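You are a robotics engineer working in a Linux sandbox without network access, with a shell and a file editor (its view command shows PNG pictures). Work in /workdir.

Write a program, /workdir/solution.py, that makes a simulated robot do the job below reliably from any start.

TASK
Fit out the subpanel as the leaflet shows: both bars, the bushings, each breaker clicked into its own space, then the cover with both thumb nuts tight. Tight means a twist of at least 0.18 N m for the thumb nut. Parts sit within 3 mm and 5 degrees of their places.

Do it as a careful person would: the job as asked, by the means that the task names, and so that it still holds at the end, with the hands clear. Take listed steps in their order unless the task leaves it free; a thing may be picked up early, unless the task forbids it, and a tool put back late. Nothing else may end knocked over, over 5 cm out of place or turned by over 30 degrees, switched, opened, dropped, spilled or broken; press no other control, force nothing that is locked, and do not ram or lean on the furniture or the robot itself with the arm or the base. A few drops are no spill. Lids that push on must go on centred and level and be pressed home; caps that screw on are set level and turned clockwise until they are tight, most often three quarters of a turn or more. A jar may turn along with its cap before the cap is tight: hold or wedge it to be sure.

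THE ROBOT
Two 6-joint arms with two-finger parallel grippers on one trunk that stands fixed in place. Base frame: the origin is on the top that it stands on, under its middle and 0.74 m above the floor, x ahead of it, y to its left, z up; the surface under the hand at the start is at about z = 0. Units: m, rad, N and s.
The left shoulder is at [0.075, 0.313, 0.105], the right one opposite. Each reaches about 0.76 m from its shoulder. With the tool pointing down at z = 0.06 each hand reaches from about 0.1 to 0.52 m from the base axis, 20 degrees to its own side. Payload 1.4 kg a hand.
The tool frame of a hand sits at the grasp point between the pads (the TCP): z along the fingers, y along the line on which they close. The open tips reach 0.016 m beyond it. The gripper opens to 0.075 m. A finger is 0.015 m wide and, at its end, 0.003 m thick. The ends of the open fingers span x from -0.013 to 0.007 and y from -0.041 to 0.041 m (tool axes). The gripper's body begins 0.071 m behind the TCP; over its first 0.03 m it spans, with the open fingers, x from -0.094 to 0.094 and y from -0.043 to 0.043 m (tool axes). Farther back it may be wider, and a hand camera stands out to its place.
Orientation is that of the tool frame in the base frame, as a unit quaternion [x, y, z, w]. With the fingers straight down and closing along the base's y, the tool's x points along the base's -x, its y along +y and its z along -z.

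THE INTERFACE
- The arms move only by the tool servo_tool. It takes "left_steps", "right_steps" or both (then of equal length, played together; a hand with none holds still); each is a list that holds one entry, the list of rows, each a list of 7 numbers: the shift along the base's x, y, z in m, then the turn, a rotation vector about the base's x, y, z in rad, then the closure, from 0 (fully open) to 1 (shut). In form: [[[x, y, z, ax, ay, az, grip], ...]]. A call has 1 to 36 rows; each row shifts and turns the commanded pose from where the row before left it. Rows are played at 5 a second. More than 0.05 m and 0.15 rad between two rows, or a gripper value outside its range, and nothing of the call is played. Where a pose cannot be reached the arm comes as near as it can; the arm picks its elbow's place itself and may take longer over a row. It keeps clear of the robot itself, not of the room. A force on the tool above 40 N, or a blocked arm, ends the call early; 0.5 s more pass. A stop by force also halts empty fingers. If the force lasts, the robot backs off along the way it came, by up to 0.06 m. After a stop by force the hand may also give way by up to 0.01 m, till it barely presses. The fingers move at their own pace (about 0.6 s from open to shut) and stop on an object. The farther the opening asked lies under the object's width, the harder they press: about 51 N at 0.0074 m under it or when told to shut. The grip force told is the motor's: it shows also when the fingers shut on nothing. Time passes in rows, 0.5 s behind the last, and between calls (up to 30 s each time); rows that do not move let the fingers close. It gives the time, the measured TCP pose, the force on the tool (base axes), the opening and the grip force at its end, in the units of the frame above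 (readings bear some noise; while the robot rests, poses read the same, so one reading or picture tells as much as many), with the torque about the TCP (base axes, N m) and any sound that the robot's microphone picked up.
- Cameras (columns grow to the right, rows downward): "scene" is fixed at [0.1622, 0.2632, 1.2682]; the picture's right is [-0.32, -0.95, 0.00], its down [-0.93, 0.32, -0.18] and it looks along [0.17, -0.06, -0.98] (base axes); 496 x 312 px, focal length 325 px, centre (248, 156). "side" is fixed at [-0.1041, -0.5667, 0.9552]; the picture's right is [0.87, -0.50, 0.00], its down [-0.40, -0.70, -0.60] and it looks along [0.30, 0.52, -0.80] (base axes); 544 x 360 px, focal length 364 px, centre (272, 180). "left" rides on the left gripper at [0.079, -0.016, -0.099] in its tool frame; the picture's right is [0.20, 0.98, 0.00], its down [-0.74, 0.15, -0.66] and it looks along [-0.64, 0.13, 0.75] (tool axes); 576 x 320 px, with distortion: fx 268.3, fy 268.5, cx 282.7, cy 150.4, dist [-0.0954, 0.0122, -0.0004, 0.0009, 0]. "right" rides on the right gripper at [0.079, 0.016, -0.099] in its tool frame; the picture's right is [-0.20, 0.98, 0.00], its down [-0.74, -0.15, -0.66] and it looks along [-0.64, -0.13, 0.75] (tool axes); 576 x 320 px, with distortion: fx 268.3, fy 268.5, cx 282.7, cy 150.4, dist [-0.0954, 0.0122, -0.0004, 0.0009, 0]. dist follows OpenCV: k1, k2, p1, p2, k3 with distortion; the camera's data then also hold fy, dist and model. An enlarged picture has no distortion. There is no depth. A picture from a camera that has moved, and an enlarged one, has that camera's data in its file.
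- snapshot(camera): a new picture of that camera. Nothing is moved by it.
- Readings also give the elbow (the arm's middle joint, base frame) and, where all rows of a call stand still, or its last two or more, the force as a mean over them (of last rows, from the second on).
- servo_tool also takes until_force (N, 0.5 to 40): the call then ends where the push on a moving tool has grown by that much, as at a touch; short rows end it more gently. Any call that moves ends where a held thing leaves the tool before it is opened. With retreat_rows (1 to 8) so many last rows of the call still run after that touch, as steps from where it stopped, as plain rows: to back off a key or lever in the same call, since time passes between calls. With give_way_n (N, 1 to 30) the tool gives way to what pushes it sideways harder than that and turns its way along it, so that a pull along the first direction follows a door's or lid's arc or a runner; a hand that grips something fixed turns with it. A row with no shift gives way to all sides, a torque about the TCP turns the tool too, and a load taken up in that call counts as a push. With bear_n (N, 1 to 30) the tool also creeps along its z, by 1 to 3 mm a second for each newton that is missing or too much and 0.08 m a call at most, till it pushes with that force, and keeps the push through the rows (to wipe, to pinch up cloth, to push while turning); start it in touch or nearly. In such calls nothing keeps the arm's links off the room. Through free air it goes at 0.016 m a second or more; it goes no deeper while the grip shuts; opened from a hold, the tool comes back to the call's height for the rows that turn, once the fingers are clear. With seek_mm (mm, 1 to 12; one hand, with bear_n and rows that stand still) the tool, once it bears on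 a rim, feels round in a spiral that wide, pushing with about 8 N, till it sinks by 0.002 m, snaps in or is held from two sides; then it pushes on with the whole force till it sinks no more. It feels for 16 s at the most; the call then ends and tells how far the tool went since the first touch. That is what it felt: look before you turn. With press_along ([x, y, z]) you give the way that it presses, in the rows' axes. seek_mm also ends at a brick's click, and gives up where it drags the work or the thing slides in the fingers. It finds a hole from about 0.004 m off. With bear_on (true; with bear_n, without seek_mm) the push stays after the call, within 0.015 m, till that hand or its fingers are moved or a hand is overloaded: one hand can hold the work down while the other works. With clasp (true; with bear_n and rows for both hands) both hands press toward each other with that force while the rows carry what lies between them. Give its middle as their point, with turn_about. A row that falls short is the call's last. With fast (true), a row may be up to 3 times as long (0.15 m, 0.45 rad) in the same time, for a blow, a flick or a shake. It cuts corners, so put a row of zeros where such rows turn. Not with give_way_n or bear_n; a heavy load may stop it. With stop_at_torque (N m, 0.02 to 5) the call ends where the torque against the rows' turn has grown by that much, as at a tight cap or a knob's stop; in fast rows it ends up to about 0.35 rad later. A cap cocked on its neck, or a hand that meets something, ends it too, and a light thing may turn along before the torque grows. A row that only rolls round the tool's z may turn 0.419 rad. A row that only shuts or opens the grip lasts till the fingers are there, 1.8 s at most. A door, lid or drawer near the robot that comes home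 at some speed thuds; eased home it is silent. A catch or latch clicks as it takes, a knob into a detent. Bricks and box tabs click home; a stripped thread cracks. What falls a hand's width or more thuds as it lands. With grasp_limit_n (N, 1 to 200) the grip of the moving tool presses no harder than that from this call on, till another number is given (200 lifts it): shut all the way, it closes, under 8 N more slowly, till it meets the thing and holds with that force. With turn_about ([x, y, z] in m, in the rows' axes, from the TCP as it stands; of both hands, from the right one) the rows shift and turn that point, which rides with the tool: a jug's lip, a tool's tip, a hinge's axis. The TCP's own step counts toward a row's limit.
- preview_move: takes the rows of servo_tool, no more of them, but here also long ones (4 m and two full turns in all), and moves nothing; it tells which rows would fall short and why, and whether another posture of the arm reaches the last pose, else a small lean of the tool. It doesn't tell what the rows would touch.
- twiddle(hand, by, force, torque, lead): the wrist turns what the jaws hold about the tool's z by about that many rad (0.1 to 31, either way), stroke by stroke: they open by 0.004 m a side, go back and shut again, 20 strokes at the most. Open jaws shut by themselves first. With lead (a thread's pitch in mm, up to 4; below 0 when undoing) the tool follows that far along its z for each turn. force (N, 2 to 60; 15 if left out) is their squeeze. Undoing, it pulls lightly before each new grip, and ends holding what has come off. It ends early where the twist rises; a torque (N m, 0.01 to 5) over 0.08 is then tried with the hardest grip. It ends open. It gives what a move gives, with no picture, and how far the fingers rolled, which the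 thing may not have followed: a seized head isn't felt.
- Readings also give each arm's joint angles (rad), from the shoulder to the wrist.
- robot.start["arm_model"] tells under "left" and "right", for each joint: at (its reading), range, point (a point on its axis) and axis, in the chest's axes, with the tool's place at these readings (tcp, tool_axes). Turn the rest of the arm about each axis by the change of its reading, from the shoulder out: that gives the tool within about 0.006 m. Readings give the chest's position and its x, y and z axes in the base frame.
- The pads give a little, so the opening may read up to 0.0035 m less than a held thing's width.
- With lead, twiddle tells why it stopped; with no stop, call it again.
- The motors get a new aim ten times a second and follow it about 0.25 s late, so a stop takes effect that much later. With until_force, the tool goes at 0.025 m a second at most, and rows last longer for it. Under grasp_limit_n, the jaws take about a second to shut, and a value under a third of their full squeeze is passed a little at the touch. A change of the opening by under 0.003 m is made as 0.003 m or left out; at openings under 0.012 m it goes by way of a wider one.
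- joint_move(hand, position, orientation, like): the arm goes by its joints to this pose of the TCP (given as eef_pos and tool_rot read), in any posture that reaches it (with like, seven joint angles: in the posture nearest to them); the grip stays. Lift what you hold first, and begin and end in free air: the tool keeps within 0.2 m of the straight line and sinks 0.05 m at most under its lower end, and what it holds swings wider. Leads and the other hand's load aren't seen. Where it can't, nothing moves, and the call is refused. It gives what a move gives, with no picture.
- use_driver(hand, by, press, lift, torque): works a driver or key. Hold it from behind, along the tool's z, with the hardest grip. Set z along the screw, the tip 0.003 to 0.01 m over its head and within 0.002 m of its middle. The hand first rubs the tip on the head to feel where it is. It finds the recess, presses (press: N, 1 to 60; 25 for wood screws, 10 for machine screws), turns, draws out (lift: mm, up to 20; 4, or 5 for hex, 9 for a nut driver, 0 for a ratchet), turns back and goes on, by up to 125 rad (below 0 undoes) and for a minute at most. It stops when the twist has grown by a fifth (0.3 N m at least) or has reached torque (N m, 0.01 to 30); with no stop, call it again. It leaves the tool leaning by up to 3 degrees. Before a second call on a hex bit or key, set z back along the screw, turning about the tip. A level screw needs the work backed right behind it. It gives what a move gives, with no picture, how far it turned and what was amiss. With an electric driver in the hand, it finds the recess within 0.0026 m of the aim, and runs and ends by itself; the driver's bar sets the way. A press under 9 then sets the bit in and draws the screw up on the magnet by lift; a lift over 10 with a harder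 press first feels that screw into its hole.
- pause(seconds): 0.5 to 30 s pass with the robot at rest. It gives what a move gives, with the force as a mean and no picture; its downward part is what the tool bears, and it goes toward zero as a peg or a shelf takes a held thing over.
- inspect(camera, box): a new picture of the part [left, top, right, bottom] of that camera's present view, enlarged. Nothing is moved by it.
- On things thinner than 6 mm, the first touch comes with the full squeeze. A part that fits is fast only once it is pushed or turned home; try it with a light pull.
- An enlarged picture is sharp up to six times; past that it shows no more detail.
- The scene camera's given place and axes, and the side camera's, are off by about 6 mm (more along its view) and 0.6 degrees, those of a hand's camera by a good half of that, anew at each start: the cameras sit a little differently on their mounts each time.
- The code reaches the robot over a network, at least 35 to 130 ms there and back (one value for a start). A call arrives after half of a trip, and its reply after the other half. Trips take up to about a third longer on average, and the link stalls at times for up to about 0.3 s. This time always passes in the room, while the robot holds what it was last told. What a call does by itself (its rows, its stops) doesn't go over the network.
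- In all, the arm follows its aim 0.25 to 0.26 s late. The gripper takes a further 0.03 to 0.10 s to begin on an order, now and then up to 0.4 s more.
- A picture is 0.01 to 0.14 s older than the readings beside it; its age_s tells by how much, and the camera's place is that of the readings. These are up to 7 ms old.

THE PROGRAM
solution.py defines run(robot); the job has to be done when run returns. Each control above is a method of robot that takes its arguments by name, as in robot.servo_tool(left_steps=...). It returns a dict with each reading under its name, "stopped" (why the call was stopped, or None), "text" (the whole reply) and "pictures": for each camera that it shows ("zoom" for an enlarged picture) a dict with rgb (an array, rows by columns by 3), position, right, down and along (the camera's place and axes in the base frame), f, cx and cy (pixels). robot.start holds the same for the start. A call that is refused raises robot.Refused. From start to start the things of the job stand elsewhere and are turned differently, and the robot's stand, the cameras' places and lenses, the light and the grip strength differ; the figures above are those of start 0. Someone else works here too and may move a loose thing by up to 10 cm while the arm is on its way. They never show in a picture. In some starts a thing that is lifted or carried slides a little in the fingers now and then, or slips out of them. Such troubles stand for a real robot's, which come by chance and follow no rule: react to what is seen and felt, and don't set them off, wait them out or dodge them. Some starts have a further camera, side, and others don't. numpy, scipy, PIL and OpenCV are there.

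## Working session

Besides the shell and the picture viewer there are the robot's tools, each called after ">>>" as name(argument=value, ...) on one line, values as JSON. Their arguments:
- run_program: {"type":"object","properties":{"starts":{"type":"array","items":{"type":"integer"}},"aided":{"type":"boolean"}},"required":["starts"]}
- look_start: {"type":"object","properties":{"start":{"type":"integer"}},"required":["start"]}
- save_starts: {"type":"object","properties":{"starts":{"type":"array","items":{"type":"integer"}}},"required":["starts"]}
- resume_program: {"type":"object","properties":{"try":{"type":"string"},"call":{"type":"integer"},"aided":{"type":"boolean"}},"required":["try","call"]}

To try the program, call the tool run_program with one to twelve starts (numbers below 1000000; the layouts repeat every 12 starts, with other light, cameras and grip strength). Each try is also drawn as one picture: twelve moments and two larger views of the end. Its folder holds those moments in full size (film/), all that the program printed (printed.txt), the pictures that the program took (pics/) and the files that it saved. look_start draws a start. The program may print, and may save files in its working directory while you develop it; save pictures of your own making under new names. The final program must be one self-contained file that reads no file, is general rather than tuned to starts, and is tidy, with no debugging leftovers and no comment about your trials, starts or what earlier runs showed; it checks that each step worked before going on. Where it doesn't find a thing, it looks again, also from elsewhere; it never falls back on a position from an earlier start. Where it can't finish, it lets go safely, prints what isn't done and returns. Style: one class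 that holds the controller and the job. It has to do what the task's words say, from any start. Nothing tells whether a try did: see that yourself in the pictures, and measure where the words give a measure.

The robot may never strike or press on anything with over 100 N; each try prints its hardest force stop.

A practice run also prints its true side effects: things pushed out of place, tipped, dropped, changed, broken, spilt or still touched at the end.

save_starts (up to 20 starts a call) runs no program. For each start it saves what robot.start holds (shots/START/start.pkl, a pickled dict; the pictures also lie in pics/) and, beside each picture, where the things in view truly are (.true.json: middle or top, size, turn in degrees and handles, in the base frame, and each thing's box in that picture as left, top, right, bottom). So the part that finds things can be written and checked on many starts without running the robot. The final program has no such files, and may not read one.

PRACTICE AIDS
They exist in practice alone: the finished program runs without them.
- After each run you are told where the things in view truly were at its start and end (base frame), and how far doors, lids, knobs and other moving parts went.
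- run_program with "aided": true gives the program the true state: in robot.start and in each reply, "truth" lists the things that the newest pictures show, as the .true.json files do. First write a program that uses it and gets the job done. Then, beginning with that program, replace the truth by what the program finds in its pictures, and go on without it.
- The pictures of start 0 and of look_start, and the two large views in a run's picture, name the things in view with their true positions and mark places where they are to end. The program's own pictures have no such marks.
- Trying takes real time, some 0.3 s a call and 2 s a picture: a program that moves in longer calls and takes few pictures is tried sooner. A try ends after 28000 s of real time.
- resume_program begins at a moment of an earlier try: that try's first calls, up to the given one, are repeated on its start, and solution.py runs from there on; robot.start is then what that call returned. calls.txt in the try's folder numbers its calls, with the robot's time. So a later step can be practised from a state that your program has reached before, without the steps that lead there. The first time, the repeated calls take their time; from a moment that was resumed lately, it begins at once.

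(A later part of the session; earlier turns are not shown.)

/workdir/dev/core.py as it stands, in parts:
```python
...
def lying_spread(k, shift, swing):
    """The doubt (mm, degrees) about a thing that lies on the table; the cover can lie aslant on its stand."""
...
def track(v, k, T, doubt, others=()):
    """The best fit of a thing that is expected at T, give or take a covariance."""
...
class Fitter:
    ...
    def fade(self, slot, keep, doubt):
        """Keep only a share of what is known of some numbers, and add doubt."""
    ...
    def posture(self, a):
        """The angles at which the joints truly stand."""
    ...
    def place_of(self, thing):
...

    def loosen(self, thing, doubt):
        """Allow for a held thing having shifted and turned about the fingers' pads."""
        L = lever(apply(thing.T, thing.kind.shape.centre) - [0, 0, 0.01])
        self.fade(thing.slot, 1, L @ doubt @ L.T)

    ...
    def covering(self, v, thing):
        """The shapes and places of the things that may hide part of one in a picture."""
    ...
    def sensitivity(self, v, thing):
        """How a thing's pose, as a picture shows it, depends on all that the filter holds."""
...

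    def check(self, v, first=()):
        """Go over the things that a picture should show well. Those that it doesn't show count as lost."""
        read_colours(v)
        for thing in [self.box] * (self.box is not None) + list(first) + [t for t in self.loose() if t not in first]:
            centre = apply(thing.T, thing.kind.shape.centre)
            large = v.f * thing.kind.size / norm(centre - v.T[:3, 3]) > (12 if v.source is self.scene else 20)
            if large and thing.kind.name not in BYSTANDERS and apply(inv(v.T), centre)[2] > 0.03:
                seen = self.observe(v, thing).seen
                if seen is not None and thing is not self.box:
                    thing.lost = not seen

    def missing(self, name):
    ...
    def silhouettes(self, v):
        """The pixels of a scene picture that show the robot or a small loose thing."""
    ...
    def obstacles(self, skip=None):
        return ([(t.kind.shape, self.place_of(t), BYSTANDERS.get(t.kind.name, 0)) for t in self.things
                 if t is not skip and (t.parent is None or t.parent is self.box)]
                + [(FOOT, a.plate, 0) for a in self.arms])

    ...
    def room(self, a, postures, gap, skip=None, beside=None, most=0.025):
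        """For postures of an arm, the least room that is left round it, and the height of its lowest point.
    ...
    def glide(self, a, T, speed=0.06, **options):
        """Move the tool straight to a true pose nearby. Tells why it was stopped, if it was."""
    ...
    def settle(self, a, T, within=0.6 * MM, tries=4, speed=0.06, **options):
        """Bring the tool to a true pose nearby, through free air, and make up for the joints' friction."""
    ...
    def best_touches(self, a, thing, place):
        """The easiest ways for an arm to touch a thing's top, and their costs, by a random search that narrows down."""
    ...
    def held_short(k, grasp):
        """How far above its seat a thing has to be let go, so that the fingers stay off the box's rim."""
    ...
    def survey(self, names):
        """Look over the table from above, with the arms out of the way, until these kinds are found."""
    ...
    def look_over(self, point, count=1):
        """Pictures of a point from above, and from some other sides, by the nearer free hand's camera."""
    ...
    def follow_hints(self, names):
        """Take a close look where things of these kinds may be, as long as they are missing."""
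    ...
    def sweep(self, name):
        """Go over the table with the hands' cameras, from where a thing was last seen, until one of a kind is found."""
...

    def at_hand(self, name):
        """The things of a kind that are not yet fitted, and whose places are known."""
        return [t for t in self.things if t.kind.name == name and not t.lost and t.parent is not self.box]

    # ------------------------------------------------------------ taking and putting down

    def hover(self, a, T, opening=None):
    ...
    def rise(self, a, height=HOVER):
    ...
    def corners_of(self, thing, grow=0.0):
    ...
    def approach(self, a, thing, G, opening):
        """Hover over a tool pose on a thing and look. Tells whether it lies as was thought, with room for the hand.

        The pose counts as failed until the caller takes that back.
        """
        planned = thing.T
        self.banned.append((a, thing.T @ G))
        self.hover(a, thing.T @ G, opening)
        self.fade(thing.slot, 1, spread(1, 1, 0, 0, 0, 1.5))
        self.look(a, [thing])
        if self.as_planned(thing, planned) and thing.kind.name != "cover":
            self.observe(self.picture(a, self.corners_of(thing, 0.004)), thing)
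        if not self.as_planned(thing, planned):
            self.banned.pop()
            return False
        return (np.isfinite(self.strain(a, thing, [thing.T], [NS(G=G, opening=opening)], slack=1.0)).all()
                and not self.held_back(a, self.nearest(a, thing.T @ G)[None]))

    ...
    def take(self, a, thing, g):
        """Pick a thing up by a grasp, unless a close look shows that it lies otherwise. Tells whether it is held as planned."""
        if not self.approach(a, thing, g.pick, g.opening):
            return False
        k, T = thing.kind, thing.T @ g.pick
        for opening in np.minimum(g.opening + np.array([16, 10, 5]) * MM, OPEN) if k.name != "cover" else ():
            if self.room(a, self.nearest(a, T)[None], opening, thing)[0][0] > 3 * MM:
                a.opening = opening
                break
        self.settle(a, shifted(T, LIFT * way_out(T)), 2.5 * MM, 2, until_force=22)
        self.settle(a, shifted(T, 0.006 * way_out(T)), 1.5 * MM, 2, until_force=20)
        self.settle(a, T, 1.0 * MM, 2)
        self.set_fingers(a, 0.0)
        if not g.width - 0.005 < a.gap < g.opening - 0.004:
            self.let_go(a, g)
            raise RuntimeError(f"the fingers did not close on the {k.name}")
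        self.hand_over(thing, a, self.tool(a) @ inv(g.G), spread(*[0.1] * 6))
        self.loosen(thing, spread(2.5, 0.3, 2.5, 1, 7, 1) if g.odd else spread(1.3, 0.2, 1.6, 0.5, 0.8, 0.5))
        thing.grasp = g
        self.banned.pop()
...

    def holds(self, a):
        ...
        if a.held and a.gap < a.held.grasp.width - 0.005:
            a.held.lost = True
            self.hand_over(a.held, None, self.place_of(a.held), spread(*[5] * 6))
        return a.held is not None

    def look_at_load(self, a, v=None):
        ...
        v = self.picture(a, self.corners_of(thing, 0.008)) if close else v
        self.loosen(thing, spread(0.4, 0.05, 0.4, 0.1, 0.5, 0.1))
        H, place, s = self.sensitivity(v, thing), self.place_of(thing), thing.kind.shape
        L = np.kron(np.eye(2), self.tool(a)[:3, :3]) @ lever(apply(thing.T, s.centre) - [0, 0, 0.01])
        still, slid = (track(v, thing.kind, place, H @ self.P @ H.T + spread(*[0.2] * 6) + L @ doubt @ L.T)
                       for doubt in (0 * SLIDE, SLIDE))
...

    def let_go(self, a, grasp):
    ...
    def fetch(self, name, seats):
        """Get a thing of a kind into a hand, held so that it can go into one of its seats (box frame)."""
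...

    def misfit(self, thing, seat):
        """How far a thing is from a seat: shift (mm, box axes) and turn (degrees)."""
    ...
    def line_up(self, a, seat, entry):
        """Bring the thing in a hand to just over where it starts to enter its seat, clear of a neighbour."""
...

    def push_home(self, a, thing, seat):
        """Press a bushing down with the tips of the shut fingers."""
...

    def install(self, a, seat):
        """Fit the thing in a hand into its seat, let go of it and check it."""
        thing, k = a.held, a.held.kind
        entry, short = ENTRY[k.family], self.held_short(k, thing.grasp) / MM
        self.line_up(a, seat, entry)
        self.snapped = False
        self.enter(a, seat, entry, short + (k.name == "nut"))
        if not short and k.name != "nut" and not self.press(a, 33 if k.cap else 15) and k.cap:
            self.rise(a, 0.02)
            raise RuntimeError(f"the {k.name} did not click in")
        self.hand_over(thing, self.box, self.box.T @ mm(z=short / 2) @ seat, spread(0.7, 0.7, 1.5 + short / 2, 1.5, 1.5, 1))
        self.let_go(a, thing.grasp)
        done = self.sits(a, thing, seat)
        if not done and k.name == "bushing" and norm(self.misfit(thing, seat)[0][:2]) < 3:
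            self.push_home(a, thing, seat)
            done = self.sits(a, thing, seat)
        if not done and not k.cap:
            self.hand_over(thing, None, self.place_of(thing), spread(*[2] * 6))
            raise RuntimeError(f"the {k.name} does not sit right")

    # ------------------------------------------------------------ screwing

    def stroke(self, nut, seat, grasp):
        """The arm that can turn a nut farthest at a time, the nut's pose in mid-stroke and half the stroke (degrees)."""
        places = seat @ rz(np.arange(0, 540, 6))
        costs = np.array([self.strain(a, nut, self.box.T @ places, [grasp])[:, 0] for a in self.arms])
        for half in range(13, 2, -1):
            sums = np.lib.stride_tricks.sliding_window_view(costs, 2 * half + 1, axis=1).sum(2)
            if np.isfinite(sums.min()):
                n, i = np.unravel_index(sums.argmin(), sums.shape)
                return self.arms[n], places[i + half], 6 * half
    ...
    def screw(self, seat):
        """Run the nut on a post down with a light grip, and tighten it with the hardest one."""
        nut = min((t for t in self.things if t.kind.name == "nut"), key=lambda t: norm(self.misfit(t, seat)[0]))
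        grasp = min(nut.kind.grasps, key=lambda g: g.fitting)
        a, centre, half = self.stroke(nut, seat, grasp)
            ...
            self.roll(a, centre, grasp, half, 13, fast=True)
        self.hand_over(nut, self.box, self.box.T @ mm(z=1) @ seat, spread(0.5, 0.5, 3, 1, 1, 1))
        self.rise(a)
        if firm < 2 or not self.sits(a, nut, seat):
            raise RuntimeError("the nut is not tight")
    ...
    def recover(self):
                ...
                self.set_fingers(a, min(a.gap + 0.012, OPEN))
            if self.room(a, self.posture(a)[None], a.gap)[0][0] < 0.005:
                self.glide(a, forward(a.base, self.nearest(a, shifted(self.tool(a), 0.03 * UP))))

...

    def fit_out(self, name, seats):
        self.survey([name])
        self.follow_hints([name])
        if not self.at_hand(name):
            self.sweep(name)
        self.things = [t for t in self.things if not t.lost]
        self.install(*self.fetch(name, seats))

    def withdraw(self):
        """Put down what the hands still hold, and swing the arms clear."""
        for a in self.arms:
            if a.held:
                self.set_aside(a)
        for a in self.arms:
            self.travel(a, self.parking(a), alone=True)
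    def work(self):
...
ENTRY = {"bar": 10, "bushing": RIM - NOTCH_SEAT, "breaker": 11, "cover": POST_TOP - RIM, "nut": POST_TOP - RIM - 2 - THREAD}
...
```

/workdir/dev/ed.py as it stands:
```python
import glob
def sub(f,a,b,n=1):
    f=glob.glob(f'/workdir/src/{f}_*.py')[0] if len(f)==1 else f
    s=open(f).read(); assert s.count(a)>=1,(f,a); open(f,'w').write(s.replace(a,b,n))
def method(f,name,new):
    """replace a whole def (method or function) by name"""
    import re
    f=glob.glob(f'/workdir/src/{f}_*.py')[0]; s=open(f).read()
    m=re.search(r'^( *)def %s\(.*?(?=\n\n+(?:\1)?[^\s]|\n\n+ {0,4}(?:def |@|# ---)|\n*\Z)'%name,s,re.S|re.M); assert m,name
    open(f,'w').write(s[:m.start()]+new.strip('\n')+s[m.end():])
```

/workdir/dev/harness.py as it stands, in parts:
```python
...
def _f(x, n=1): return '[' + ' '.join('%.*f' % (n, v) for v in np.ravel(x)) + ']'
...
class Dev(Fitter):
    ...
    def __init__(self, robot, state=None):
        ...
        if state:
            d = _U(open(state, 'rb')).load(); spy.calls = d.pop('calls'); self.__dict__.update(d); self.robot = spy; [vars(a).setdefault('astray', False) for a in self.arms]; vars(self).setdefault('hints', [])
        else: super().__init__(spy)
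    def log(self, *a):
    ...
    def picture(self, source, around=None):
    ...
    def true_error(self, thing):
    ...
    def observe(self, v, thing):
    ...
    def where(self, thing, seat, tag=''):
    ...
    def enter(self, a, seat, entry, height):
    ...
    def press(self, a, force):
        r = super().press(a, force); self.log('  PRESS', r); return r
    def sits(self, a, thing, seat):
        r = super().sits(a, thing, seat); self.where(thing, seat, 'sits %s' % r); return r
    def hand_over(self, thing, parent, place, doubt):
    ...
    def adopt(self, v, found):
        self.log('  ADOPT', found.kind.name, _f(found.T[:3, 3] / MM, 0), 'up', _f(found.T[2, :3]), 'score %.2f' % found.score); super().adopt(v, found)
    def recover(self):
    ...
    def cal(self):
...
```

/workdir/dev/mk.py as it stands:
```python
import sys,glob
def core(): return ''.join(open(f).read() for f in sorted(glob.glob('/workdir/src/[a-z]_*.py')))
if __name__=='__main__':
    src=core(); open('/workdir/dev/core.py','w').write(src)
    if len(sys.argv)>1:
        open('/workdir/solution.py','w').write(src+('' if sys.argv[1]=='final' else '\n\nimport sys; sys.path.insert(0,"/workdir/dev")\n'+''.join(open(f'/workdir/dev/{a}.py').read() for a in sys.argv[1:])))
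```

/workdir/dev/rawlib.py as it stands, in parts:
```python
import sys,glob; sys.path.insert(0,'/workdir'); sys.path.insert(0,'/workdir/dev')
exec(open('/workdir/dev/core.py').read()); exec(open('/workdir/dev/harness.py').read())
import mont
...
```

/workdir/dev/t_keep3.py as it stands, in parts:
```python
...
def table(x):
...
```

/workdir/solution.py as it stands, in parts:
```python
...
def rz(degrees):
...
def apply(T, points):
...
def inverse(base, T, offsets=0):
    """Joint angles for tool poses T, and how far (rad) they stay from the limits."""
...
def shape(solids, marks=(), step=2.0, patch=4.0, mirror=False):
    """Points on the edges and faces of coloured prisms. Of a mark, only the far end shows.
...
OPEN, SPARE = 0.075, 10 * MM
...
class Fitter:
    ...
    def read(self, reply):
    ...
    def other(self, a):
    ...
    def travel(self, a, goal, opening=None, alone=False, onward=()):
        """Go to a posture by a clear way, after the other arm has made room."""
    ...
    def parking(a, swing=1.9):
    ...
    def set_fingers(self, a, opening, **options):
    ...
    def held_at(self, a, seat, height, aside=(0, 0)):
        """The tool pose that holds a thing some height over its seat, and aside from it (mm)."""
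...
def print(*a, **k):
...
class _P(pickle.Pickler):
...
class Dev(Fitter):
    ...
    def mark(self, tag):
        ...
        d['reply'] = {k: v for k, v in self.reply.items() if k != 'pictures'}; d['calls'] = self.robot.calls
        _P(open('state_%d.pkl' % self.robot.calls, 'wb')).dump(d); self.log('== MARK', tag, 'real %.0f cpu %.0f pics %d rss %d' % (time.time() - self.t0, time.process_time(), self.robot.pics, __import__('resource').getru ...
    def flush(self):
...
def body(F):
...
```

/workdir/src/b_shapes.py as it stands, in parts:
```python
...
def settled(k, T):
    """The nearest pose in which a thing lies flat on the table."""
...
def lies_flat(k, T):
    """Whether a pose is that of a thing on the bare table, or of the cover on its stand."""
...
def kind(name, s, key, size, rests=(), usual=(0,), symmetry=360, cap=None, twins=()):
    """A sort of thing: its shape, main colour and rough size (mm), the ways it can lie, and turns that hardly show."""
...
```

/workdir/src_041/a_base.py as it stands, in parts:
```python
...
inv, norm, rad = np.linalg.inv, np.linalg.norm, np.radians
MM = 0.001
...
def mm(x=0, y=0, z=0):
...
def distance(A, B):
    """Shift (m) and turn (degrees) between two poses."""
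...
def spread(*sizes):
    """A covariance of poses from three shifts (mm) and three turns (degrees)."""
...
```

```bash
cd /workdir/dev; python3 - <<'EOF'
from ed import *
sub('f','''    def check(self, v, first=()):''','''    def tell_from_twins(self, v, thing):
        """See in a close picture whether a small part is turned over in a way that hardly shows. Tells whether it is."""
        k, place, H, others = thing.kind, self.place_of(thing), self.sensitivity(v, thing), self.covering(v, thing)
        if k.cap or k.name == "cover":
            return False
        doubt, flat = H @ self.P @ H.T + spread(0.5, 0.5, 0.5, 0.6, 0.6, 0.6), thing.parent is None and lies_flat(k, place)
        found = track(v, k, place, doubt, others)
        twins = [settled(k, found.T @ twin) if flat else found.T @ twin for twin in k.twins]
        scores = [f.count * (f.match - 0.4) for f in (track(v, k, T, doubt, others) for T in twins)]
        if max(scores) < max(found.count * (found.match - 0.32), 10):
            return False
        thing.T = thing.T @ inv(found.T) @ twins[np.argmax(scores)]
        return True

    def check(self, v, first=()):''')
sub('h','''            self.observe(self.picture(a, self.corners_of(thing, 0.004)), thing)
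''','''            v = self.picture(a, self.corners_of(thing, 0.004))
            self.tell_from_twins(v, thing)
            self.observe(v, thing)
''')
sub('h','''        self.loosen(thing, spread(0.4, 0.05, 0.4, 0.1, 0.5, 0.1))
''','''        self.loosen(thing, spread(0.4, 0.05, 0.4, 0.1, 0.5, 0.1))
        if close and self.tell_from_twins(v, thing):
            thing.grasp = NS(**{**vars(thing.grasp), "fitting": np.inf})
''')
sub('h','''            self.let_go(a, g)
            raise RuntimeError(f"the fingers did not close''','''            thing.lost = not lies_flat(k, thing.T)
            self.let_go(a, g)
            raise RuntimeError(f"the fingers did not close''')
method('h','at_hand','''
    def at_hand(self, name):
        """The things of a kind that are still to be fitted and whose places are known; those in the box go first."""
        things = [t for t in self.things if t.kind.name == name and not t.lost and t.parent is not self.box]
        return [t for t in things if t.parent is None and not lies_flat(t.kind, t.T)] or things
''')
method('h','push_home','''
    def push_home(self, thing):
        """Press a thing down into its seat with fingertips. Tells by which arm."""
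        touches = [(cost, a, touch) for a in self.arms for touch, cost in self.best_touches(a, thing, self.box.T @ mm(z=2) @ thing.seat)]
        if not touches:
            raise RuntimeError(f"there is no room to press the {thing.kind.name} home")
        _, a, touch = min(touches, key=lambda option: option[0])

        def tips(height):
            return self.box.T @ mm(z=height) @ thing.seat @ touch.G

        self.banned.append((a, tips(2)))
        self.hover(a, tips(2), touch.opening)
        self.sits(a, thing)
        self.settle(a, tips(self.misfit(thing, thing.seat)[0][2] + 6), 1.5 * MM, 3, until_force=20)
        self.glide(a, tips(-1), 0.015, until_force=15)
        self.press(a, 15)
        self.hand_over(thing, self.box, self.box.T @ thing.seat, spread(0.7, 0.7, 4, 3, 3, 1))
        self.rise(a)
        return a
''')
method('h','sits','''
    def sits(self, a, thing):
        """See whether a thing that was let go sits in its seat."""
        v = self.picture(a)
        self.observe(v, self.box)
        seen = self.observe(v, thing).seen
        shift, angles = self.misfit(thing, thing.seat)
        return bool(seen) and norm(shift) < 2.2 and norm(angles[:2 if thing.kind.name == "nut" else 3]) < 3.5
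''')
method('h','install','''
    def install(self, a, seat):
        """Fit the thing in a hand into its seat and let go of it."""
        thing, k = a.held, a.held.kind
        entry, short = ENTRY[k.family], self.held_short(k, thing.grasp) / MM
        self.line_up(a, seat, entry)
        self.snapped = False
        self.enter(a, seat, entry, short + (k.name == "nut"))
        if not short and k.name != "nut" and not self.press(a, 33 if k.cap else 15) and k.cap:
            self.rise(a, 0.02)
            raise RuntimeError(f"the {k.name} did not click in")
        thing.seat, thing.arm = seat, a
        self.hand_over(thing, self.box, self.box.T @ mm(z=short / 2) @ seat, spread(0.7, 0.7, 1.5 + short / 2, 1.5, 1.5, 1))
        self.let_go(a, thing.grasp)

    def make_sure(self, thing):
        """Check a thing that was just fitted, also from another side. What sits wrongly counts as loose again."""
        k, done = thing.kind, self.sits(thing.arm, thing)
        for _ in range(2):
            if not done and k.name == "bushing" and norm(self.misfit(thing, thing.seat)[0][:2]) < 3:
                done = self.sits(self.push_home(thing), thing)
        if not done and not k.cap:
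            self.fade(thing.slot, 1, spread(1.5, 1.5, 1.5, 2, 2, 2))
            views = self.look_over(self.place_of(thing)[:3, 3])
            seen = views and self.observe(self.picture(views[0].source, self.corners_of(thing, 0.02)), thing).seen
            if not (seen and self.sits(views[0].source, thing)):
                self.hand_over(thing, None, self.place_of(thing), spread(*[2] * 6))
                thing.lost = not seen
                raise RuntimeError(f"the {k.name} does not sit right")
''')
method('h','fit_out','''
    def fit_out(self, name, seats):
        thing = self.fitted(name, seats[0])
        if thing is None:
            self.survey([name])
            self.follow_hints([name])
            if not self.at_hand(name):
                self.sweep(name)
            self.things = [t for t in self.things if not t.lost]
            self.install(*self.fetch(name, seats))
        else:
            self.hover(thing.arm, self.box.T @ thing.seat @ thing.grasp.G, thing.grasp.opening)
        self.make_sure(self.fitted(name, seats[0]))
''')
sub('h','''    def misfit(self, thing, seat):''','''    def fitted(self, name, seat):
        """The thing that was let go in a seat, if any."""
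        return next((t for t in self.things if t.kind.name == name and t.parent is self.box and distance(t.seat, seat)[0] < 0.01), None)

    def misfit(self, thing, seat):''')
sub('h','''        nut = min((t for t in self.things if t.kind.name == "nut"), key=lambda t: norm(self.misfit(t, seat)[0]))
''','''        nut = self.fitted("nut", seat)
''')
sub('h','''        self.hand_over(nut, self.box, self.box.T @ mm(z=1) @ seat, spread(0.5, 0.5, 3, 1, 1, 1))
        self.rise(a)
        if firm < 2 or not self.sits(a, nut, seat):''','''        nut.seat = seat
        self.hand_over(nut, self.box, self.box.T @ mm(z=1) @ seat, spread(0.5, 0.5, 3, 1, 1, 1))
        self.rise(a)
        if firm < 2 or not self.sits(a, nut):''')
sub('h','''            if self.room(a, self.posture(a)[None], a.gap)[0][0] < 0.005:
''','''            room, lowest = self.room(a, self.posture(a)[None], a.gap)
            if room[0] < 0.005 or lowest[0] < 0.07:
''')
sub('/workdir/dev/harness.py','''    def sits(self, a, thing, seat):
        r = super().sits(a, thing, seat); self.where(thing, seat, 'sits %s' % r); return r''','''    def sits(self, a, thing):
        r = super().sits(a, thing); self.where(thing, thing.seat, 'sits %s' % r); return r
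    def tell_from_twins(self, v, thing):
        r = super().tell_from_twins(v, thing); r and self.log('  TWIN', thing.kind.name, _f(self.place_of(thing)[2, :3]), self.true_error(thing)); return r
    def push_home(self, thing):
        self.log('PUSH'); return super().push_home(thing)''')
sub('/workdir/dev/harness.py',"'score %.2f' % found.score); super().adopt(v, found)","'score %.2f' % found.score); return super().adopt(v, found)")
sub('/workdir/dev/harness.py',"vars(self).setdefault('hints', [])","vars(self).setdefault('rng', np.random.default_rng(0)); vars(self).setdefault('backdrop', None)")
EOF
sed -n '/^def distance/,/^def /p' ../src/a_base.py; cat sm.sh; cat x7.py | head -20
```

```text
def distance(A, B):
    """Shift (m) and turn (degrees) between two poses."""
    return norm(A[:3, 3] - B[:3, 3]), np.degrees(norm(rotvec(inv(A) @ B)))


def between(A, B, share):
#!/bin/bash
# summary of a run: repeated troubles are counted
for d in "$@"; do for f in /workdir/runs/$d*/log.txt; do echo "== $f"; grep -h "TROUBLE\|DROP\|FLIP\|FAILED\|SLID\|MARK end\|Traceback\|sits False" $f | sed 's/!! TROUBLE //; s/fitting the //; s/RuntimeError//; s/== MARK //' | cut -c1-${W:-120} | awk '{k=$0; sub(/^ *[0-9]+ +[0-9]+ /,"",k); if(k==p){n++}else{if(n)printf(" x%d",n+1); if(NR>1)print ""; printf("%s",$0); n=0}; p=k} END{if(n)printf(" x%d",n+1); print ""}' | head -${N:-25}; done; done
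def body(F):
    a=F.arms[1]; F.travel(F.arms[0],F.parking(F.arms[0]),alone=True); rng=np.random.default_rng(0); out=[]
    F.travel(a,F.nearest(a,pose([0.19,-0.38,0.14])@DOWN))
    for gap in (0.0,0.036):
        F.set_fingers(a,gap); F.settle(a,F.tool(a)); n=0
        while n<170:
            z=leaning(rng,1,45); y=np.cross(z,rng.normal(size=(1,3))); T=axes_of(y/norm(y),z)[0]; T[:3,3]=[rng.uniform(0.10,0.16),rng.uniform(-0.43,-0.33),rng.uniform(0.015,0.05)]
            q,l,m=F.reach(a,T[None])
            if m[0]<0: continue
            d=rng.normal(size=3)*0.3+[0.7,0,0.5]; d/=norm(d)
            Q=np.array([F.nearest(a,shifted(T,h*MM*d)) for h in np.arange(36,-1,-2)]); lee=F.leeway(a,Q,gap)
            if not(lee[0]>0.012 and lee[-1]<-0.004): continue
            pre=np.linspace(F.posture(a),Q[0],9)[1:-1]
            if F.leeway(a,pre,gap).min()<0.012: continue
            n+=1; txt=F.robot.preview_move(**F.rows(a,[a.read]+[F.reading_for(a,q) for q in np.vstack([pre,Q])]))['text']
            s=re.search(r"row (\d+): the arm would meet[^;]*; short by ([\d.]+) m", txt)
            out.append((gap,Q,lee,s and int(s[1])-8,s and float(s[2]),[F.reading_for(a,q) for q in Q]))
    pickle.dump(out,open('gap.pkl','wb'))
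    for gap in (0.0,0.036):
        e=[o[2][max(o[3],0)]+o[4] for o in out if o[0]==gap and o[3] is not None]; print('>',gap,len(e),_f(np.percentile(e,[0,5,25,50,75,95,100])/MM), 'passed',_f(np.percentile([o[2].min() for o in out if o[0]==gap and o[3] is None] or [0],[0,25,50,100])/MM))
```

```bash
cd /workdir/dev; cat > sab.py <<'EOF'
class Sab(Dev):
    LIMIT, SAME, TRIES = 4200, 4, 7
    def line_up(self, a, seat, entry):
        key = (a.held.kind.name, tuple(np.round(seat[:2, 3], 3))); done = vars(self).setdefault('dropped', set())
        rng = vars(self).setdefault('luck', np.random.default_rng(int(os.getcwd().split('start')[-1])))
        if key not in done and (a.held.kind.name != 'cover' or COVER) and rng.random() < SHARE:
            T0 = self.held_at(a, seat, entry)
            for _ in range(200):
                T = T0.copy(); T[:3, :3] = rz(rng.uniform(-30, 30))[:3, :3] @ T[:3, :3]
                T[:3, 3] = apply(self.box.T, np.array([rng.uniform(-0.1, 0.09), rng.uniform(-0.15, 0.15), 0]))
                T[2, 3] += rng.uniform(0.08, 0.11) + 0.02 * (a.held.kind.name in ('nut', 'cover')) - apply(T @ a.held.T, a.held.kind.shape.corners)[:, 2].min()
                q, m = inverse(a.base, T)
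                if m > 0.15 and self.room(a, q[None], OPEN, beside=self.parking(self.other(a)))[0][0] > 0.01: break
            self.travel(a, q); done.add(key); self.log('DROP sabotage', a.held.kind.name, 'in box at', _f(apply(inv(self.box.T), T[:3, 3]) / MM, 0))
            self.set_fingers(a, min(a.gap + 0.02, OPEN)); self.set_fingers(a, 0.0)
            raise RuntimeError('sabotage')
        done.add(key); super().line_up(a, seat, entry)
    def recover(self):
        self.count = vars(self).get('count', 0) + 1
        if self.count > self.TRIES: raise StopIteration
        super().recover()
    def persist(self, *a):
        self.count = 0; return super().persist(*a)
_locate = locate
def locate(views, shapes, k, patch, rng):
    t = time.process_time(); f = _locate(views, shapes, k, patch, rng); F = _F[0]
    os.makedirs('loc', exist_ok=True); n = F.robot.calls
    _P(open('loc/%d.pkl' % n, 'wb')).dump(dict(k=k, patch=patch, T=f.T, score=f.score, truth=F.robot.truth, things=[(t.kind, F.place_of(t)) for t in F.things if not t.lost],
        views=[dict(rgb=v.rgb, T=v.T, f=v.f, c=v.c, blind=v.blind) for v in views], backdrop=F.backdrop.astype(np.float16), sil=F.silhouettes(views[0])))
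    F.log('  LOCATE', k.name, 'score %.2f' % f.score, _f(apply(inv(F.box.T) @ f.T, k.shape.centre) / MM, 0), 'up', _f(f.T[2, :3]), F.true_error(NS(kind=k, T=f.T, parent=None)), 'cpu %.0f' % (time.process_time() - t)); return f
_F = []
def guarded(body, robot, state=None):
    F = Sab(robot, state); _F.append(F)
    try: body(F)
    except Exception as e:
        F.log(traceback.format_exc()); print('EXC', repr(e)[:200])
    F.mark('end')
SHARE, COVER = 0.6, False
EOF
python3 mk.py harness full sab; python3 -c "import ast;ast.parse(open('/workdir/solution.py').read())"; sed -i 's/grep -h "TROUBLE/grep -h "LOCATE\\|TWIN\\|PUSH\\|TROUBLE/' sm.sh
```

```text
(no output)
```

>>> run_program(starts=[156,161], aided=true)

```text
start 156: the program ran to its end; ended at 4211 s after 2619 calls; force stops 10, the hardest at 56 N; side effects: none; picture: runs/042_start156/film.png
truly, at the start (base frame, m): neutral bar middle [0.49, 0.297, 0.008], turned -96.0 degrees; ground bar middle [0.596, 0.421, 0.008], turned -112.0 degrees; cable bushing middle [0.636, 0.502, 0.013], turned 3.0 degrees; cable bushing middle [0.408, 0.335, 0.013], turned 31.0 degrees; cable bushing middle [0.435, 0.181, 0.013], turned -93.0 degrees; subpanel cover middle [0.355, 0.546, 0.021], turned -97.0 degrees; orange double breaker middle [0.419, -0.171, 0.025], turned -139.0 degrees; yellow breaker middle [0.207, -0.182, 0.012], turned 104.0 degrees; white breaker middle [0.496, 0.021, 0.012], turned 27.0 degrees; blue breaker middle [0.128, 0.049, 0.012], turned -124.0 degrees; yellow breaker middle [0.274, -0.424, 0.012], turned 107.0 degrees; yellow breaker middle [0.427, 0.043, 0.012], turned 178.0 degrees; white breaker middle [0.51, -0.285, 0.012], turned -170.0 degrees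; thumb nut middle [0.098, -0.182, 0.008], turned 163.0 degrees; thumb nut middle [0.502, -0.064, 0.008], turned 101.0 degrees; cable staple carton middle [0.67, -0.35, 0.035], turned -99.0 degrees
truly, at the end (base frame, m): neutral bar middle [0.224, 0.066, 0.01], turned 99.0 degrees; ground bar middle [0.437, 0.266, 0.008], turned -113.0 degrees; cable bushing middle [0.202, 0.08, 0.049], turned -90.0 degrees; cable bushing middle [0.201, 0.22, 0.049], turned -90.0 degrees; cable bushing middle [0.202, 0.15, 0.049], turned -90.0 degrees; subpanel cover middle [0.266, 0.516, 0.023], turned -60.0 degrees; orange double breaker middle [0.328, 0.189, 0.048], turned -180.0 degrees; yellow breaker middle [0.254, 0.243, 0.055], turned 96.0 degrees; white breaker middle [0.321, 0.061, 0.047], turned -90.0 degrees; blue breaker middle [0.321, 0.137, 0.047], turned -90.0 degrees; yellow breaker middle [0.321, 0.112, 0.047], turned -90.0 degrees; yellow breaker middle [0.438, 0.168, 0.012], turned 177.0 degrees; white breaker middle [0.51, -0.285, 0.012], turned -170.0 degrees; thumb nut middle [0.098, -0.182, 0.008], turned 163.0 degrees; thumb nut middle [0.502, -0.064, 0.008], turned 101.0 degrees
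FAILED fitting the neutral bar
FAILED fitting the ground bar
FAILED fitting the orange breaker
FAILED fitting the yellow breaker
FAILED fitting the white breaker
FAILED fitting the yellow breaker
FAILED fitting the cover
The subpanel is fitted out.

start 161: the program ran to its end; ended at 3260 s after 2358 calls; force stops 5, the hardest at 49 N; side effects: none; picture: runs/042_start161/film.png
truly, at the start (base frame, m): neutral bar middle [0.458, -0.16, 0.008], turned 118.0 degrees; ground bar middle [0.551, 0.065, 0.008], turned -98.0 degrees; cable bushing middle [0.444, -0.245, 0.013], turned 2.0 degrees; cable bushing middle [0.479, -0.084, 0.013], turned -41.0 degrees; cable bushing middle [0.301, -0.517, 0.013], turned -69.0 degrees; subpanel cover middle [0.407, 0.174, 0.023], turned -35.0 degrees; orange double breaker middle [0.381, -0.548, 0.025], turned -175.0 degrees; yellow breaker middle [0.482, -0.331, 0.012], turned 105.0 degrees; white breaker middle [0.503, -0.779, 0.012], turned 31.0 degrees; blue breaker middle [0.261, -0.627, 0.012], turned 36.0 degrees; yellow breaker middle [0.181, -0.86, 0.012], turned 178.0 degrees; yellow breaker middle [0.37, -0.705, 0.012], turned 163.0 degrees; white breaker middle [0.138, -0.706, 0.012], turned 132.0 degrees; thumb nut middle [0.259, -0.866, 0.008], turned -21.0 degrees; thumb nut middle [0.151, -0.524, 0.008], turned -63.0 degrees; leaflet middle [0.662, -0.437, 0.133], turned -94.0 degrees
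truly, at the end (base frame, m): neutral bar middle [0.324, -0.389, 0.025], turned -141.0 degrees; ground bar middle [0.343, -0.406, 0.03], turned -44.0 degrees; cable bushing middle [0.323, -0.207, 0.025], turned 97.0 degrees; cable bushing middle [0.479, -0.084, 0.013], turned -41.0 degrees; cable bushing middle [0.301, -0.517, 0.013], turned -69.0 degrees; subpanel cover middle [0.363, 0.174, 0.023], turned -37.0 degrees; orange double breaker middle [0.14, -0.062, 0.035], turned -30.0 degrees; yellow breaker middle [0.27, -0.21, 0.041], turned -5.0 degrees; white breaker middle [0.503, -0.779, 0.012], turned 31.0 degrees; blue breaker middle [0.226, -0.56, 0.035], turned 31.0 degrees; yellow breaker middle [0.181, -0.86, 0.012], turned 178.0 degrees; yellow breaker middle [0.37, -0.705, 0.012], turned 163.0 degrees; white breaker middle [0.349, -0.311, 0.037], turned -180.0 degrees; thumb nut middle [0.259, -0.866, 0.008], turned -21.0 degrees; thumb nut middle [0.151, -0.524, 0.008], turned -63.0 degrees
FAILED fitting the neutral bar
FAILED fitting the ground bar
FAILED fitting the bushing
FAILED fitting the bushing
FAILED fitting the bushing
FAILED fitting the orange breaker
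FAILED fitting the yellow breaker
FAILED fitting the white breaker
FAILED fitting the blue breaker
FAILED fitting the yellow breaker
FAILED fitting the yellow breaker
FAILED fitting the white breaker
FAILED fitting the cover
The subpanel is fitted out.
```

```bash
cd /workdir/dev; N=38 W=135 ./sm.sh 042 | grep -v sabotage\'
```

```text
== /workdir/runs/042_start156/log.txt
  72   146 DROP sabotage neutral bar in box at [-81 -128 106]
  88   168 neutral bar ('the neutral bar is not where it was') x4
 124   239 FAILED neutral bar real 231 cpu 72 pics 84 rss 793
 296   519 ground bar ('the ground bar did not get into a fitting grasp') x4
 808  1329 FAILED ground bar real 1313 cpu 404 pics 288 rss 793
 923  1460   FIT sits False [0.4 -0.0 4.9] [-0.0 -0.9 -0.1]
 923  1460 PUSH
 993  1561 DROP sabotage orange breaker in box at [-9 2 151]
1009  1580 orange breaker ('the orange breaker is not where it was') x4
1045  1645 FAILED orange breaker real 1621 cpu 459 pics 402 rss 793
1085  1707 yellow breaker ('the left arm has no room where it is to go')
1259  2046 yellow breaker ('the yellow breaker did not get into a fitting grasp')
1336  2187 yellow breaker ('the left hand was held up: None')
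1348  2200 yellow breaker ('the left arm was held up on its way: stopped in row 6 (left hand): the force on the tool passed its limit a
1377  2248 yellow breaker ('the left arm was held up on its way: stopped in row 21 (left hand): the force on the tool passed its limit 
1390  2262   SLID [2.6 -0.7 1.0][-1.8 -6.5 0.2]
1407  2295 yellow breaker ('the left arm was held up on its way: stopped in row 18 (left hand): the force on the tool passed its limit 
1437  2353 yellow breaker ('the left arm was held up on its way: stopped in row 24 (left hand): the force on the tool passed its limit 
1466  2403 yellow breaker ('the left arm was held up on its way: stopped in row 17 (left hand): the force on the tool passed its limit 
1466  2403 FAILED yellow breaker real 2463 cpu 762 pics 579 rss 793
1515  2494 white breaker ('the left arm was held up on its way: stopped in row 15 (left hand): the force on the tool passed its limit a
1545  2539 white breaker ('the left arm was held up on its way: stopped in row 22 (left hand): the force on the tool passed its limit a
1575  2580 white breaker ('the left arm was held up on its way: stopped in row 21 (left hand): the force on the tool passed its limit a
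1604  2625 white breaker ('the left arm was held up on its way: None')
1635  2664   SLID [0.3 3.2 0.6][8.5 -0.3 -0.2]
1636  2668 white breaker ('the left hand was held up: None')
1651  2689   SLID [4.6 -0.3 1.1][-0.2 -12.2 0.5]
1671  2725   SLID [0.2 10.6 2.4][30.8 -0.2 0.1]
1671  2725 white breaker ('the white breaker sits otherwise in the fingers')
1682  2738 white breaker ('the left arm was held up on its way: None')
1716  2798 white breaker ('the left arm was held up on its way: stopped in row 9 (left hand): the force on the tool passed its limit at
1716  2798 FAILED white breaker real 2982 cpu 906 pics 695 rss 793
1719  2805   SLID [2.8 -2.3 0.9][-5.2 -7.3 -0.9]
1790  2930 blue breaker ('the left hand was held up: None')
1839  2996 DROP sabotage yellow breaker in box at [30 -147 153]
== /workdir/runs/042_start161/log.txt
  71   121 DROP sabotage neutral bar in box at [51 -77 113]
  95   150 neutral bar ('the fingers did not close on the neutral bar')
 107   163 neutral bar ('the neutral bar is not where it was') x2
 138   208 neutral bar ('the fingers did not close on the neutral bar')
 150   221 neutral bar ('the neutral bar is not where it was') x2
 175   256   TWIN neutral bar [0.2 -0.0 -1.0] true-err [16 19 88] tilt 80
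 185   269 neutral bar ('the fingers did not close on the neutral bar')
 185   269 FAILED neutral bar real 249 cpu 61 pics 119 rss 793
 265   424 DROP sabotage ground bar in box at [26 128 117]
 289   462 ground bar ('the fingers did not close on the ground bar')
 301   483 ground bar ('the ground bar is not where it was') x2
 366   591 ground bar ('the fingers did not close on the ground bar')
 382   609   LOCATE ground bar score 2.46 [32 86 23] up [0.0 -0.1 1.0] true-err [-1 -2 3] tilt 0 cpu 5
 393   627   SLID [0.2 -0.7 -6.4][-0.8 1.5 -0.3]
 394   635 DROP sabotage ground bar in box at [41 -136 132]
 410   652 ground bar ('the ground bar is not where it was')
 433   680 ground bar ('the fingers did not close on the ground bar')
 433   680 FAILED ground bar real 669 cpu 200 pics 270 rss 793
 456   705 DROP sabotage bushing in box at [19 28 130]
 482   737 bushing ('the fingers did not close on the bushing')
 494   750 bushing ('the bushing is not where it was')
 514   772 bushing ('the fingers did not close on the bushing')
 526   786 bushing ('the bushing is not where it was')
 546   805 bushing ('the fingers did not close on the bushing') x2
 579   844 bushing ('the bushing is not where it was')
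 579   844 FAILED bushing real 801 cpu 219 pics 357 rss 793
 601   871 bushing ('the fingers did not close on the bushing')
 613   884 bushing ('the bushing is not where it was')
 634   908 bushing ('the fingers did not close on the bushing')
 646   921 bushing ('the bushing is not where it was')
 666   943 bushing ('the fingers did not close on the bushing') x2
 697   975 bushing ('the bushing is not where it was') x2
 709   989 FAILED bushing real 917 cpu 237 pics 441 rss 793
 729  1015 bushing ('the fingers did not close on the bushing')
```

```bash
cd /workdir/runs; grep -v "  mv \|obs bo\|obs co" 042_start156/log.txt | awk '$1>=72 && $1<=100' | grep -v "obs .*br\|obs bu\|obs nu" | cut -c1-150; echo; grep -v "  mv \|obs bo\|obs co\|PIC" 042_start156/log.txt | awk '$1>=124 && $1<=230' | grep  "TAKE\|PUT\|REPL\|in hand\|DRAG\|grba H" | cut -c1-150 | head -30
```

```text
  72   146 DROP sabotage neutral bar in box at [-81 -128 106]
  74   148 !! TROUBLE fitting the neutral bar RuntimeError('sabotage')
  74   148 RECOVER
  85   157 PIC scene f 1163
  85   157   obs grba T True n431 m0.84 s0 [0.1 0.0 -0.1][-0.1 -0.1 -0.0] j2.08 sh1.00 true-err [2 2 1] tilt 0
  85   157   obs neba T True n324 m0.34 s34 [-6.4 25.4 -5.7][-5.9 0.6 14.5]  true-err [-15 -32 86] tilt 90
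  85   157 TAKE neutral bar left axis 1  lean 13 [209 34 87]
  88   168 PIC left f 228
  88   168   obs neba T False n305 m0.18 s2 [1.8 1.0 0.2][1.0 -3.1 3.6]  true-err [-15 -32 86] tilt 90
  88   168 !! TROUBLE fitting the neutral bar RuntimeError('the neutral bar is not where it was')
  88   168 RECOVER
  98   183 PIC scene f 1163
  98   183   obs grba T True n431 m0.85 s0 [0.1 0.0 -0.1][-0.1 -0.1 0.0] j2.09 sh1.00 true-err [2 1 1] tilt 0
  98   183   obs neba T True n320 m0.34 s31 [-1.7 17.3 -4.1][-6.2 0.3 9.6]  true-err [-16 -22 84] tilt 90
  98   183 TAKE neutral bar left axis 1  lean 5 [208 43 85]
 100   192 PIC left f 228
 100   192   obs neba T False n255 m0.27 s10 [-4.8 0.8 -5.3][-3.6 -1.8 -5.4]  true-err [-16 -22 84] tilt 90
 100   192 !! TROUBLE fitting the neutral bar RuntimeError('the neutral bar is not where it was')
 100   192 RECOVER

 134   253 DRAG ground bar left [597 421 -0] [-97 -26 0] z [0.25 0.06 -0.97] open 0.0 cost 2.13
 146   275   DRAGGED True [531 397 0] False
 146   275 DRAG ground bar left [531 397 0] [-71 -71 0] z [0.14 0.03 -0.99] open 0.0 cost 1.59
 159   298   DRAGGED True [477 337 0] False
 159   298 DRAG ground bar left [477 337 0] [-26 -15 0] z [0.12 -0.01 -0.99] open 0.0 cost 1.29
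 173   315   DRAGGED True [467 331 -0] False
 173   315 DRAG ground bar left [467 331 -0] [-21 -21 0] z [0.10 0.01 -1.00] open 0.0 cost 1.22
 185   331   DRAGGED True [458 322 -0] False
 185   331 DRAG ground bar left [458 322 -0] [-15 -26 0] z [0.09 -0.01 -1.00] open 0.0 cost 1.21
 198   348   DRAGGED True [452 309 -0] False
 198   348 DRAG ground bar left [452 309 -0] [-15 -26 0] z [0.07 0.02 -1.00] open 0.0 cost 1.17
 208   368   DRAGGED True [446 287 -0] False
 208   368 DRAG ground bar left [446 287 -0] [-8 -29 0] z [0.09 0.02 -1.00] open 0.0 cost 1.19
 219   390   DRAGGED True [444 273 -0] False
 219   390 DRAG ground bar left [444 273 -0] [-15 -26 0] z [0.07 0.00 -1.00] open 0.0 cost 1.17
 230   406   DRAGGED True [437 257 -0] False
 230   406 DRAG ground bar left [437 257 -0] [-8 -29 0] z [0.07 -0.04 -1.00] open 0.0 cost 1.17
```

```bash
cd /workdir/dev; python3 - <<'EOF'
from ed import *
sub('f','''                if seen is not None and thing is not self.box:
                    thing.lost = not seen
''','''                if seen is not None and thing is not self.box:
                    thing.lost = False if seen else self.lose(thing)
''')
sub('f','''    def loosen(self, thing, doubt):''','''    def lose(self, thing):
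        """Note that a thing is no longer where it was; it can only be seen again there if it lies on the table."""
        if thing.parent is not None or not lies_flat(thing.kind, thing.T):
            self.hand_over(thing, None, settled(thing.kind, self.place_of(thing)), lying_spread(thing.kind, 8, 8))
        thing.lost = True

    def loosen(self, thing, doubt):''')
sub('f','''                if seen is not None and thing is not self.box:
                    thing.lost = False if seen else self.lose(thing)
''','''                if seen:
                    thing.lost = False
                elif seen is not None and thing is not self.box:
                    self.lose(thing)
''')
sub('h','''            a.held.lost = True
            self.hand_over(a.held, None, self.place_of(a.held), spread(*[5] * 6))
''','''            self.lose(a.held)
''')
sub('h','''            thing.lost = not lies_flat(k, thing.T)
''','''            if not lies_flat(k, thing.T):
                self.lose(thing)
''')
sub('h','''                thing.lost = not seen
''','''                if not seen:
                    self.lose(thing)
''')
sub('g','''if t is not skip and (t.parent is None or t.parent is self.box)]''','''if t is not skip and (t.parent is None or t.parent is self.box)]''')
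sub('/workdir/dev/sab.py',"SHARE, COVER = 0.6, False","""def body(F):
    try: F.work()
    finally: F.cal()
SHARE, COVER = 0.8, False""")
EOF
python3 mk.py harness full sab; grep -v "  mv \|obs bo\|obs co\|PIC" ../runs/042_start161/log.txt | awk '$1>=366 && $1<=394' | grep -v "obs .*br\|obs bu\|obs nu\|obs neba" | cut -c1-150
```

```text
 366   591 !! TROUBLE fitting the ground bar RuntimeError('the fingers did not close on the ground bar')
 366   591 RECOVER
 376   596   obs grba T False n431 m0.30 s2 [-0.1 -0.7 -1.0][-1.1 -0.9 0.8]  true-err [-13 23 90] tilt 0
 378   602   obs grba T False n425 m0.15 s4 [1.5 0.1 -1.1][0.2 -0.3 0.6]  true-err [-13 23 90] tilt 0
 380   605   obs grba T True n279 m0.31 s0 [-0.0 -0.5 0.1][-0.4 -0.2 -0.6]  true-err [-13 23 90] tilt 0
 382   609   obs grba T False n377 m0.17 s1 [-0.5 0.6 -0.0][-0.2 -0.4 0.2]  true-err [-13 23 89] tilt 0
 382   609   LOCATE ground bar score 2.46 [32 86 23] up [0.0 -0.1 1.0] true-err [-1 -2 3] tilt 0 cpu 5
 382   609   ADOPT ground bar [328 -215 14] up [0.0 -0.1 1.0] score 2.46
 382   609   obs grba T True n412 m0.74 s1 [-0.2 -0.0 -1.9][-1.5 3.6 0.1]  true-err [-1 -2 2] tilt 0
 382   609 TAKE ground bar right axis 1  lean 12 [327 -215 14]
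 384   619   obs grba T True n334 m0.88 s1 [0.6 -0.2 -2.6][-0.6 1.7 -0.1]  true-err [-1 -2 1] tilt 0
 385   619   obs grba T True n329 m0.82 s3 [-0.0 0.0 -2.2][-1.2 1.3 0.0]  true-err [-1 -1 0] tilt 0
 391   626   TEXT [0.071 -0.061 2.201 0.882 -0.149 1.614] [0.072 -0.059 0.000 2.199 0.883 1.422 1.614] ["right joints allow a turn about the tool's z 
 393   627   SLID [0.2 -0.7 -6.4][-0.8 1.5 -0.3]
 393   627   obs grba H True n252 m0.84 s2 [-0.1 -0.1 -0.3][0.0 1.4 -0.1]  true-err [-1 -2 1] tilt 1
 393   627   REPLAN
 394   635 DROP sabotage ground bar in box at [41 -136 132]
```

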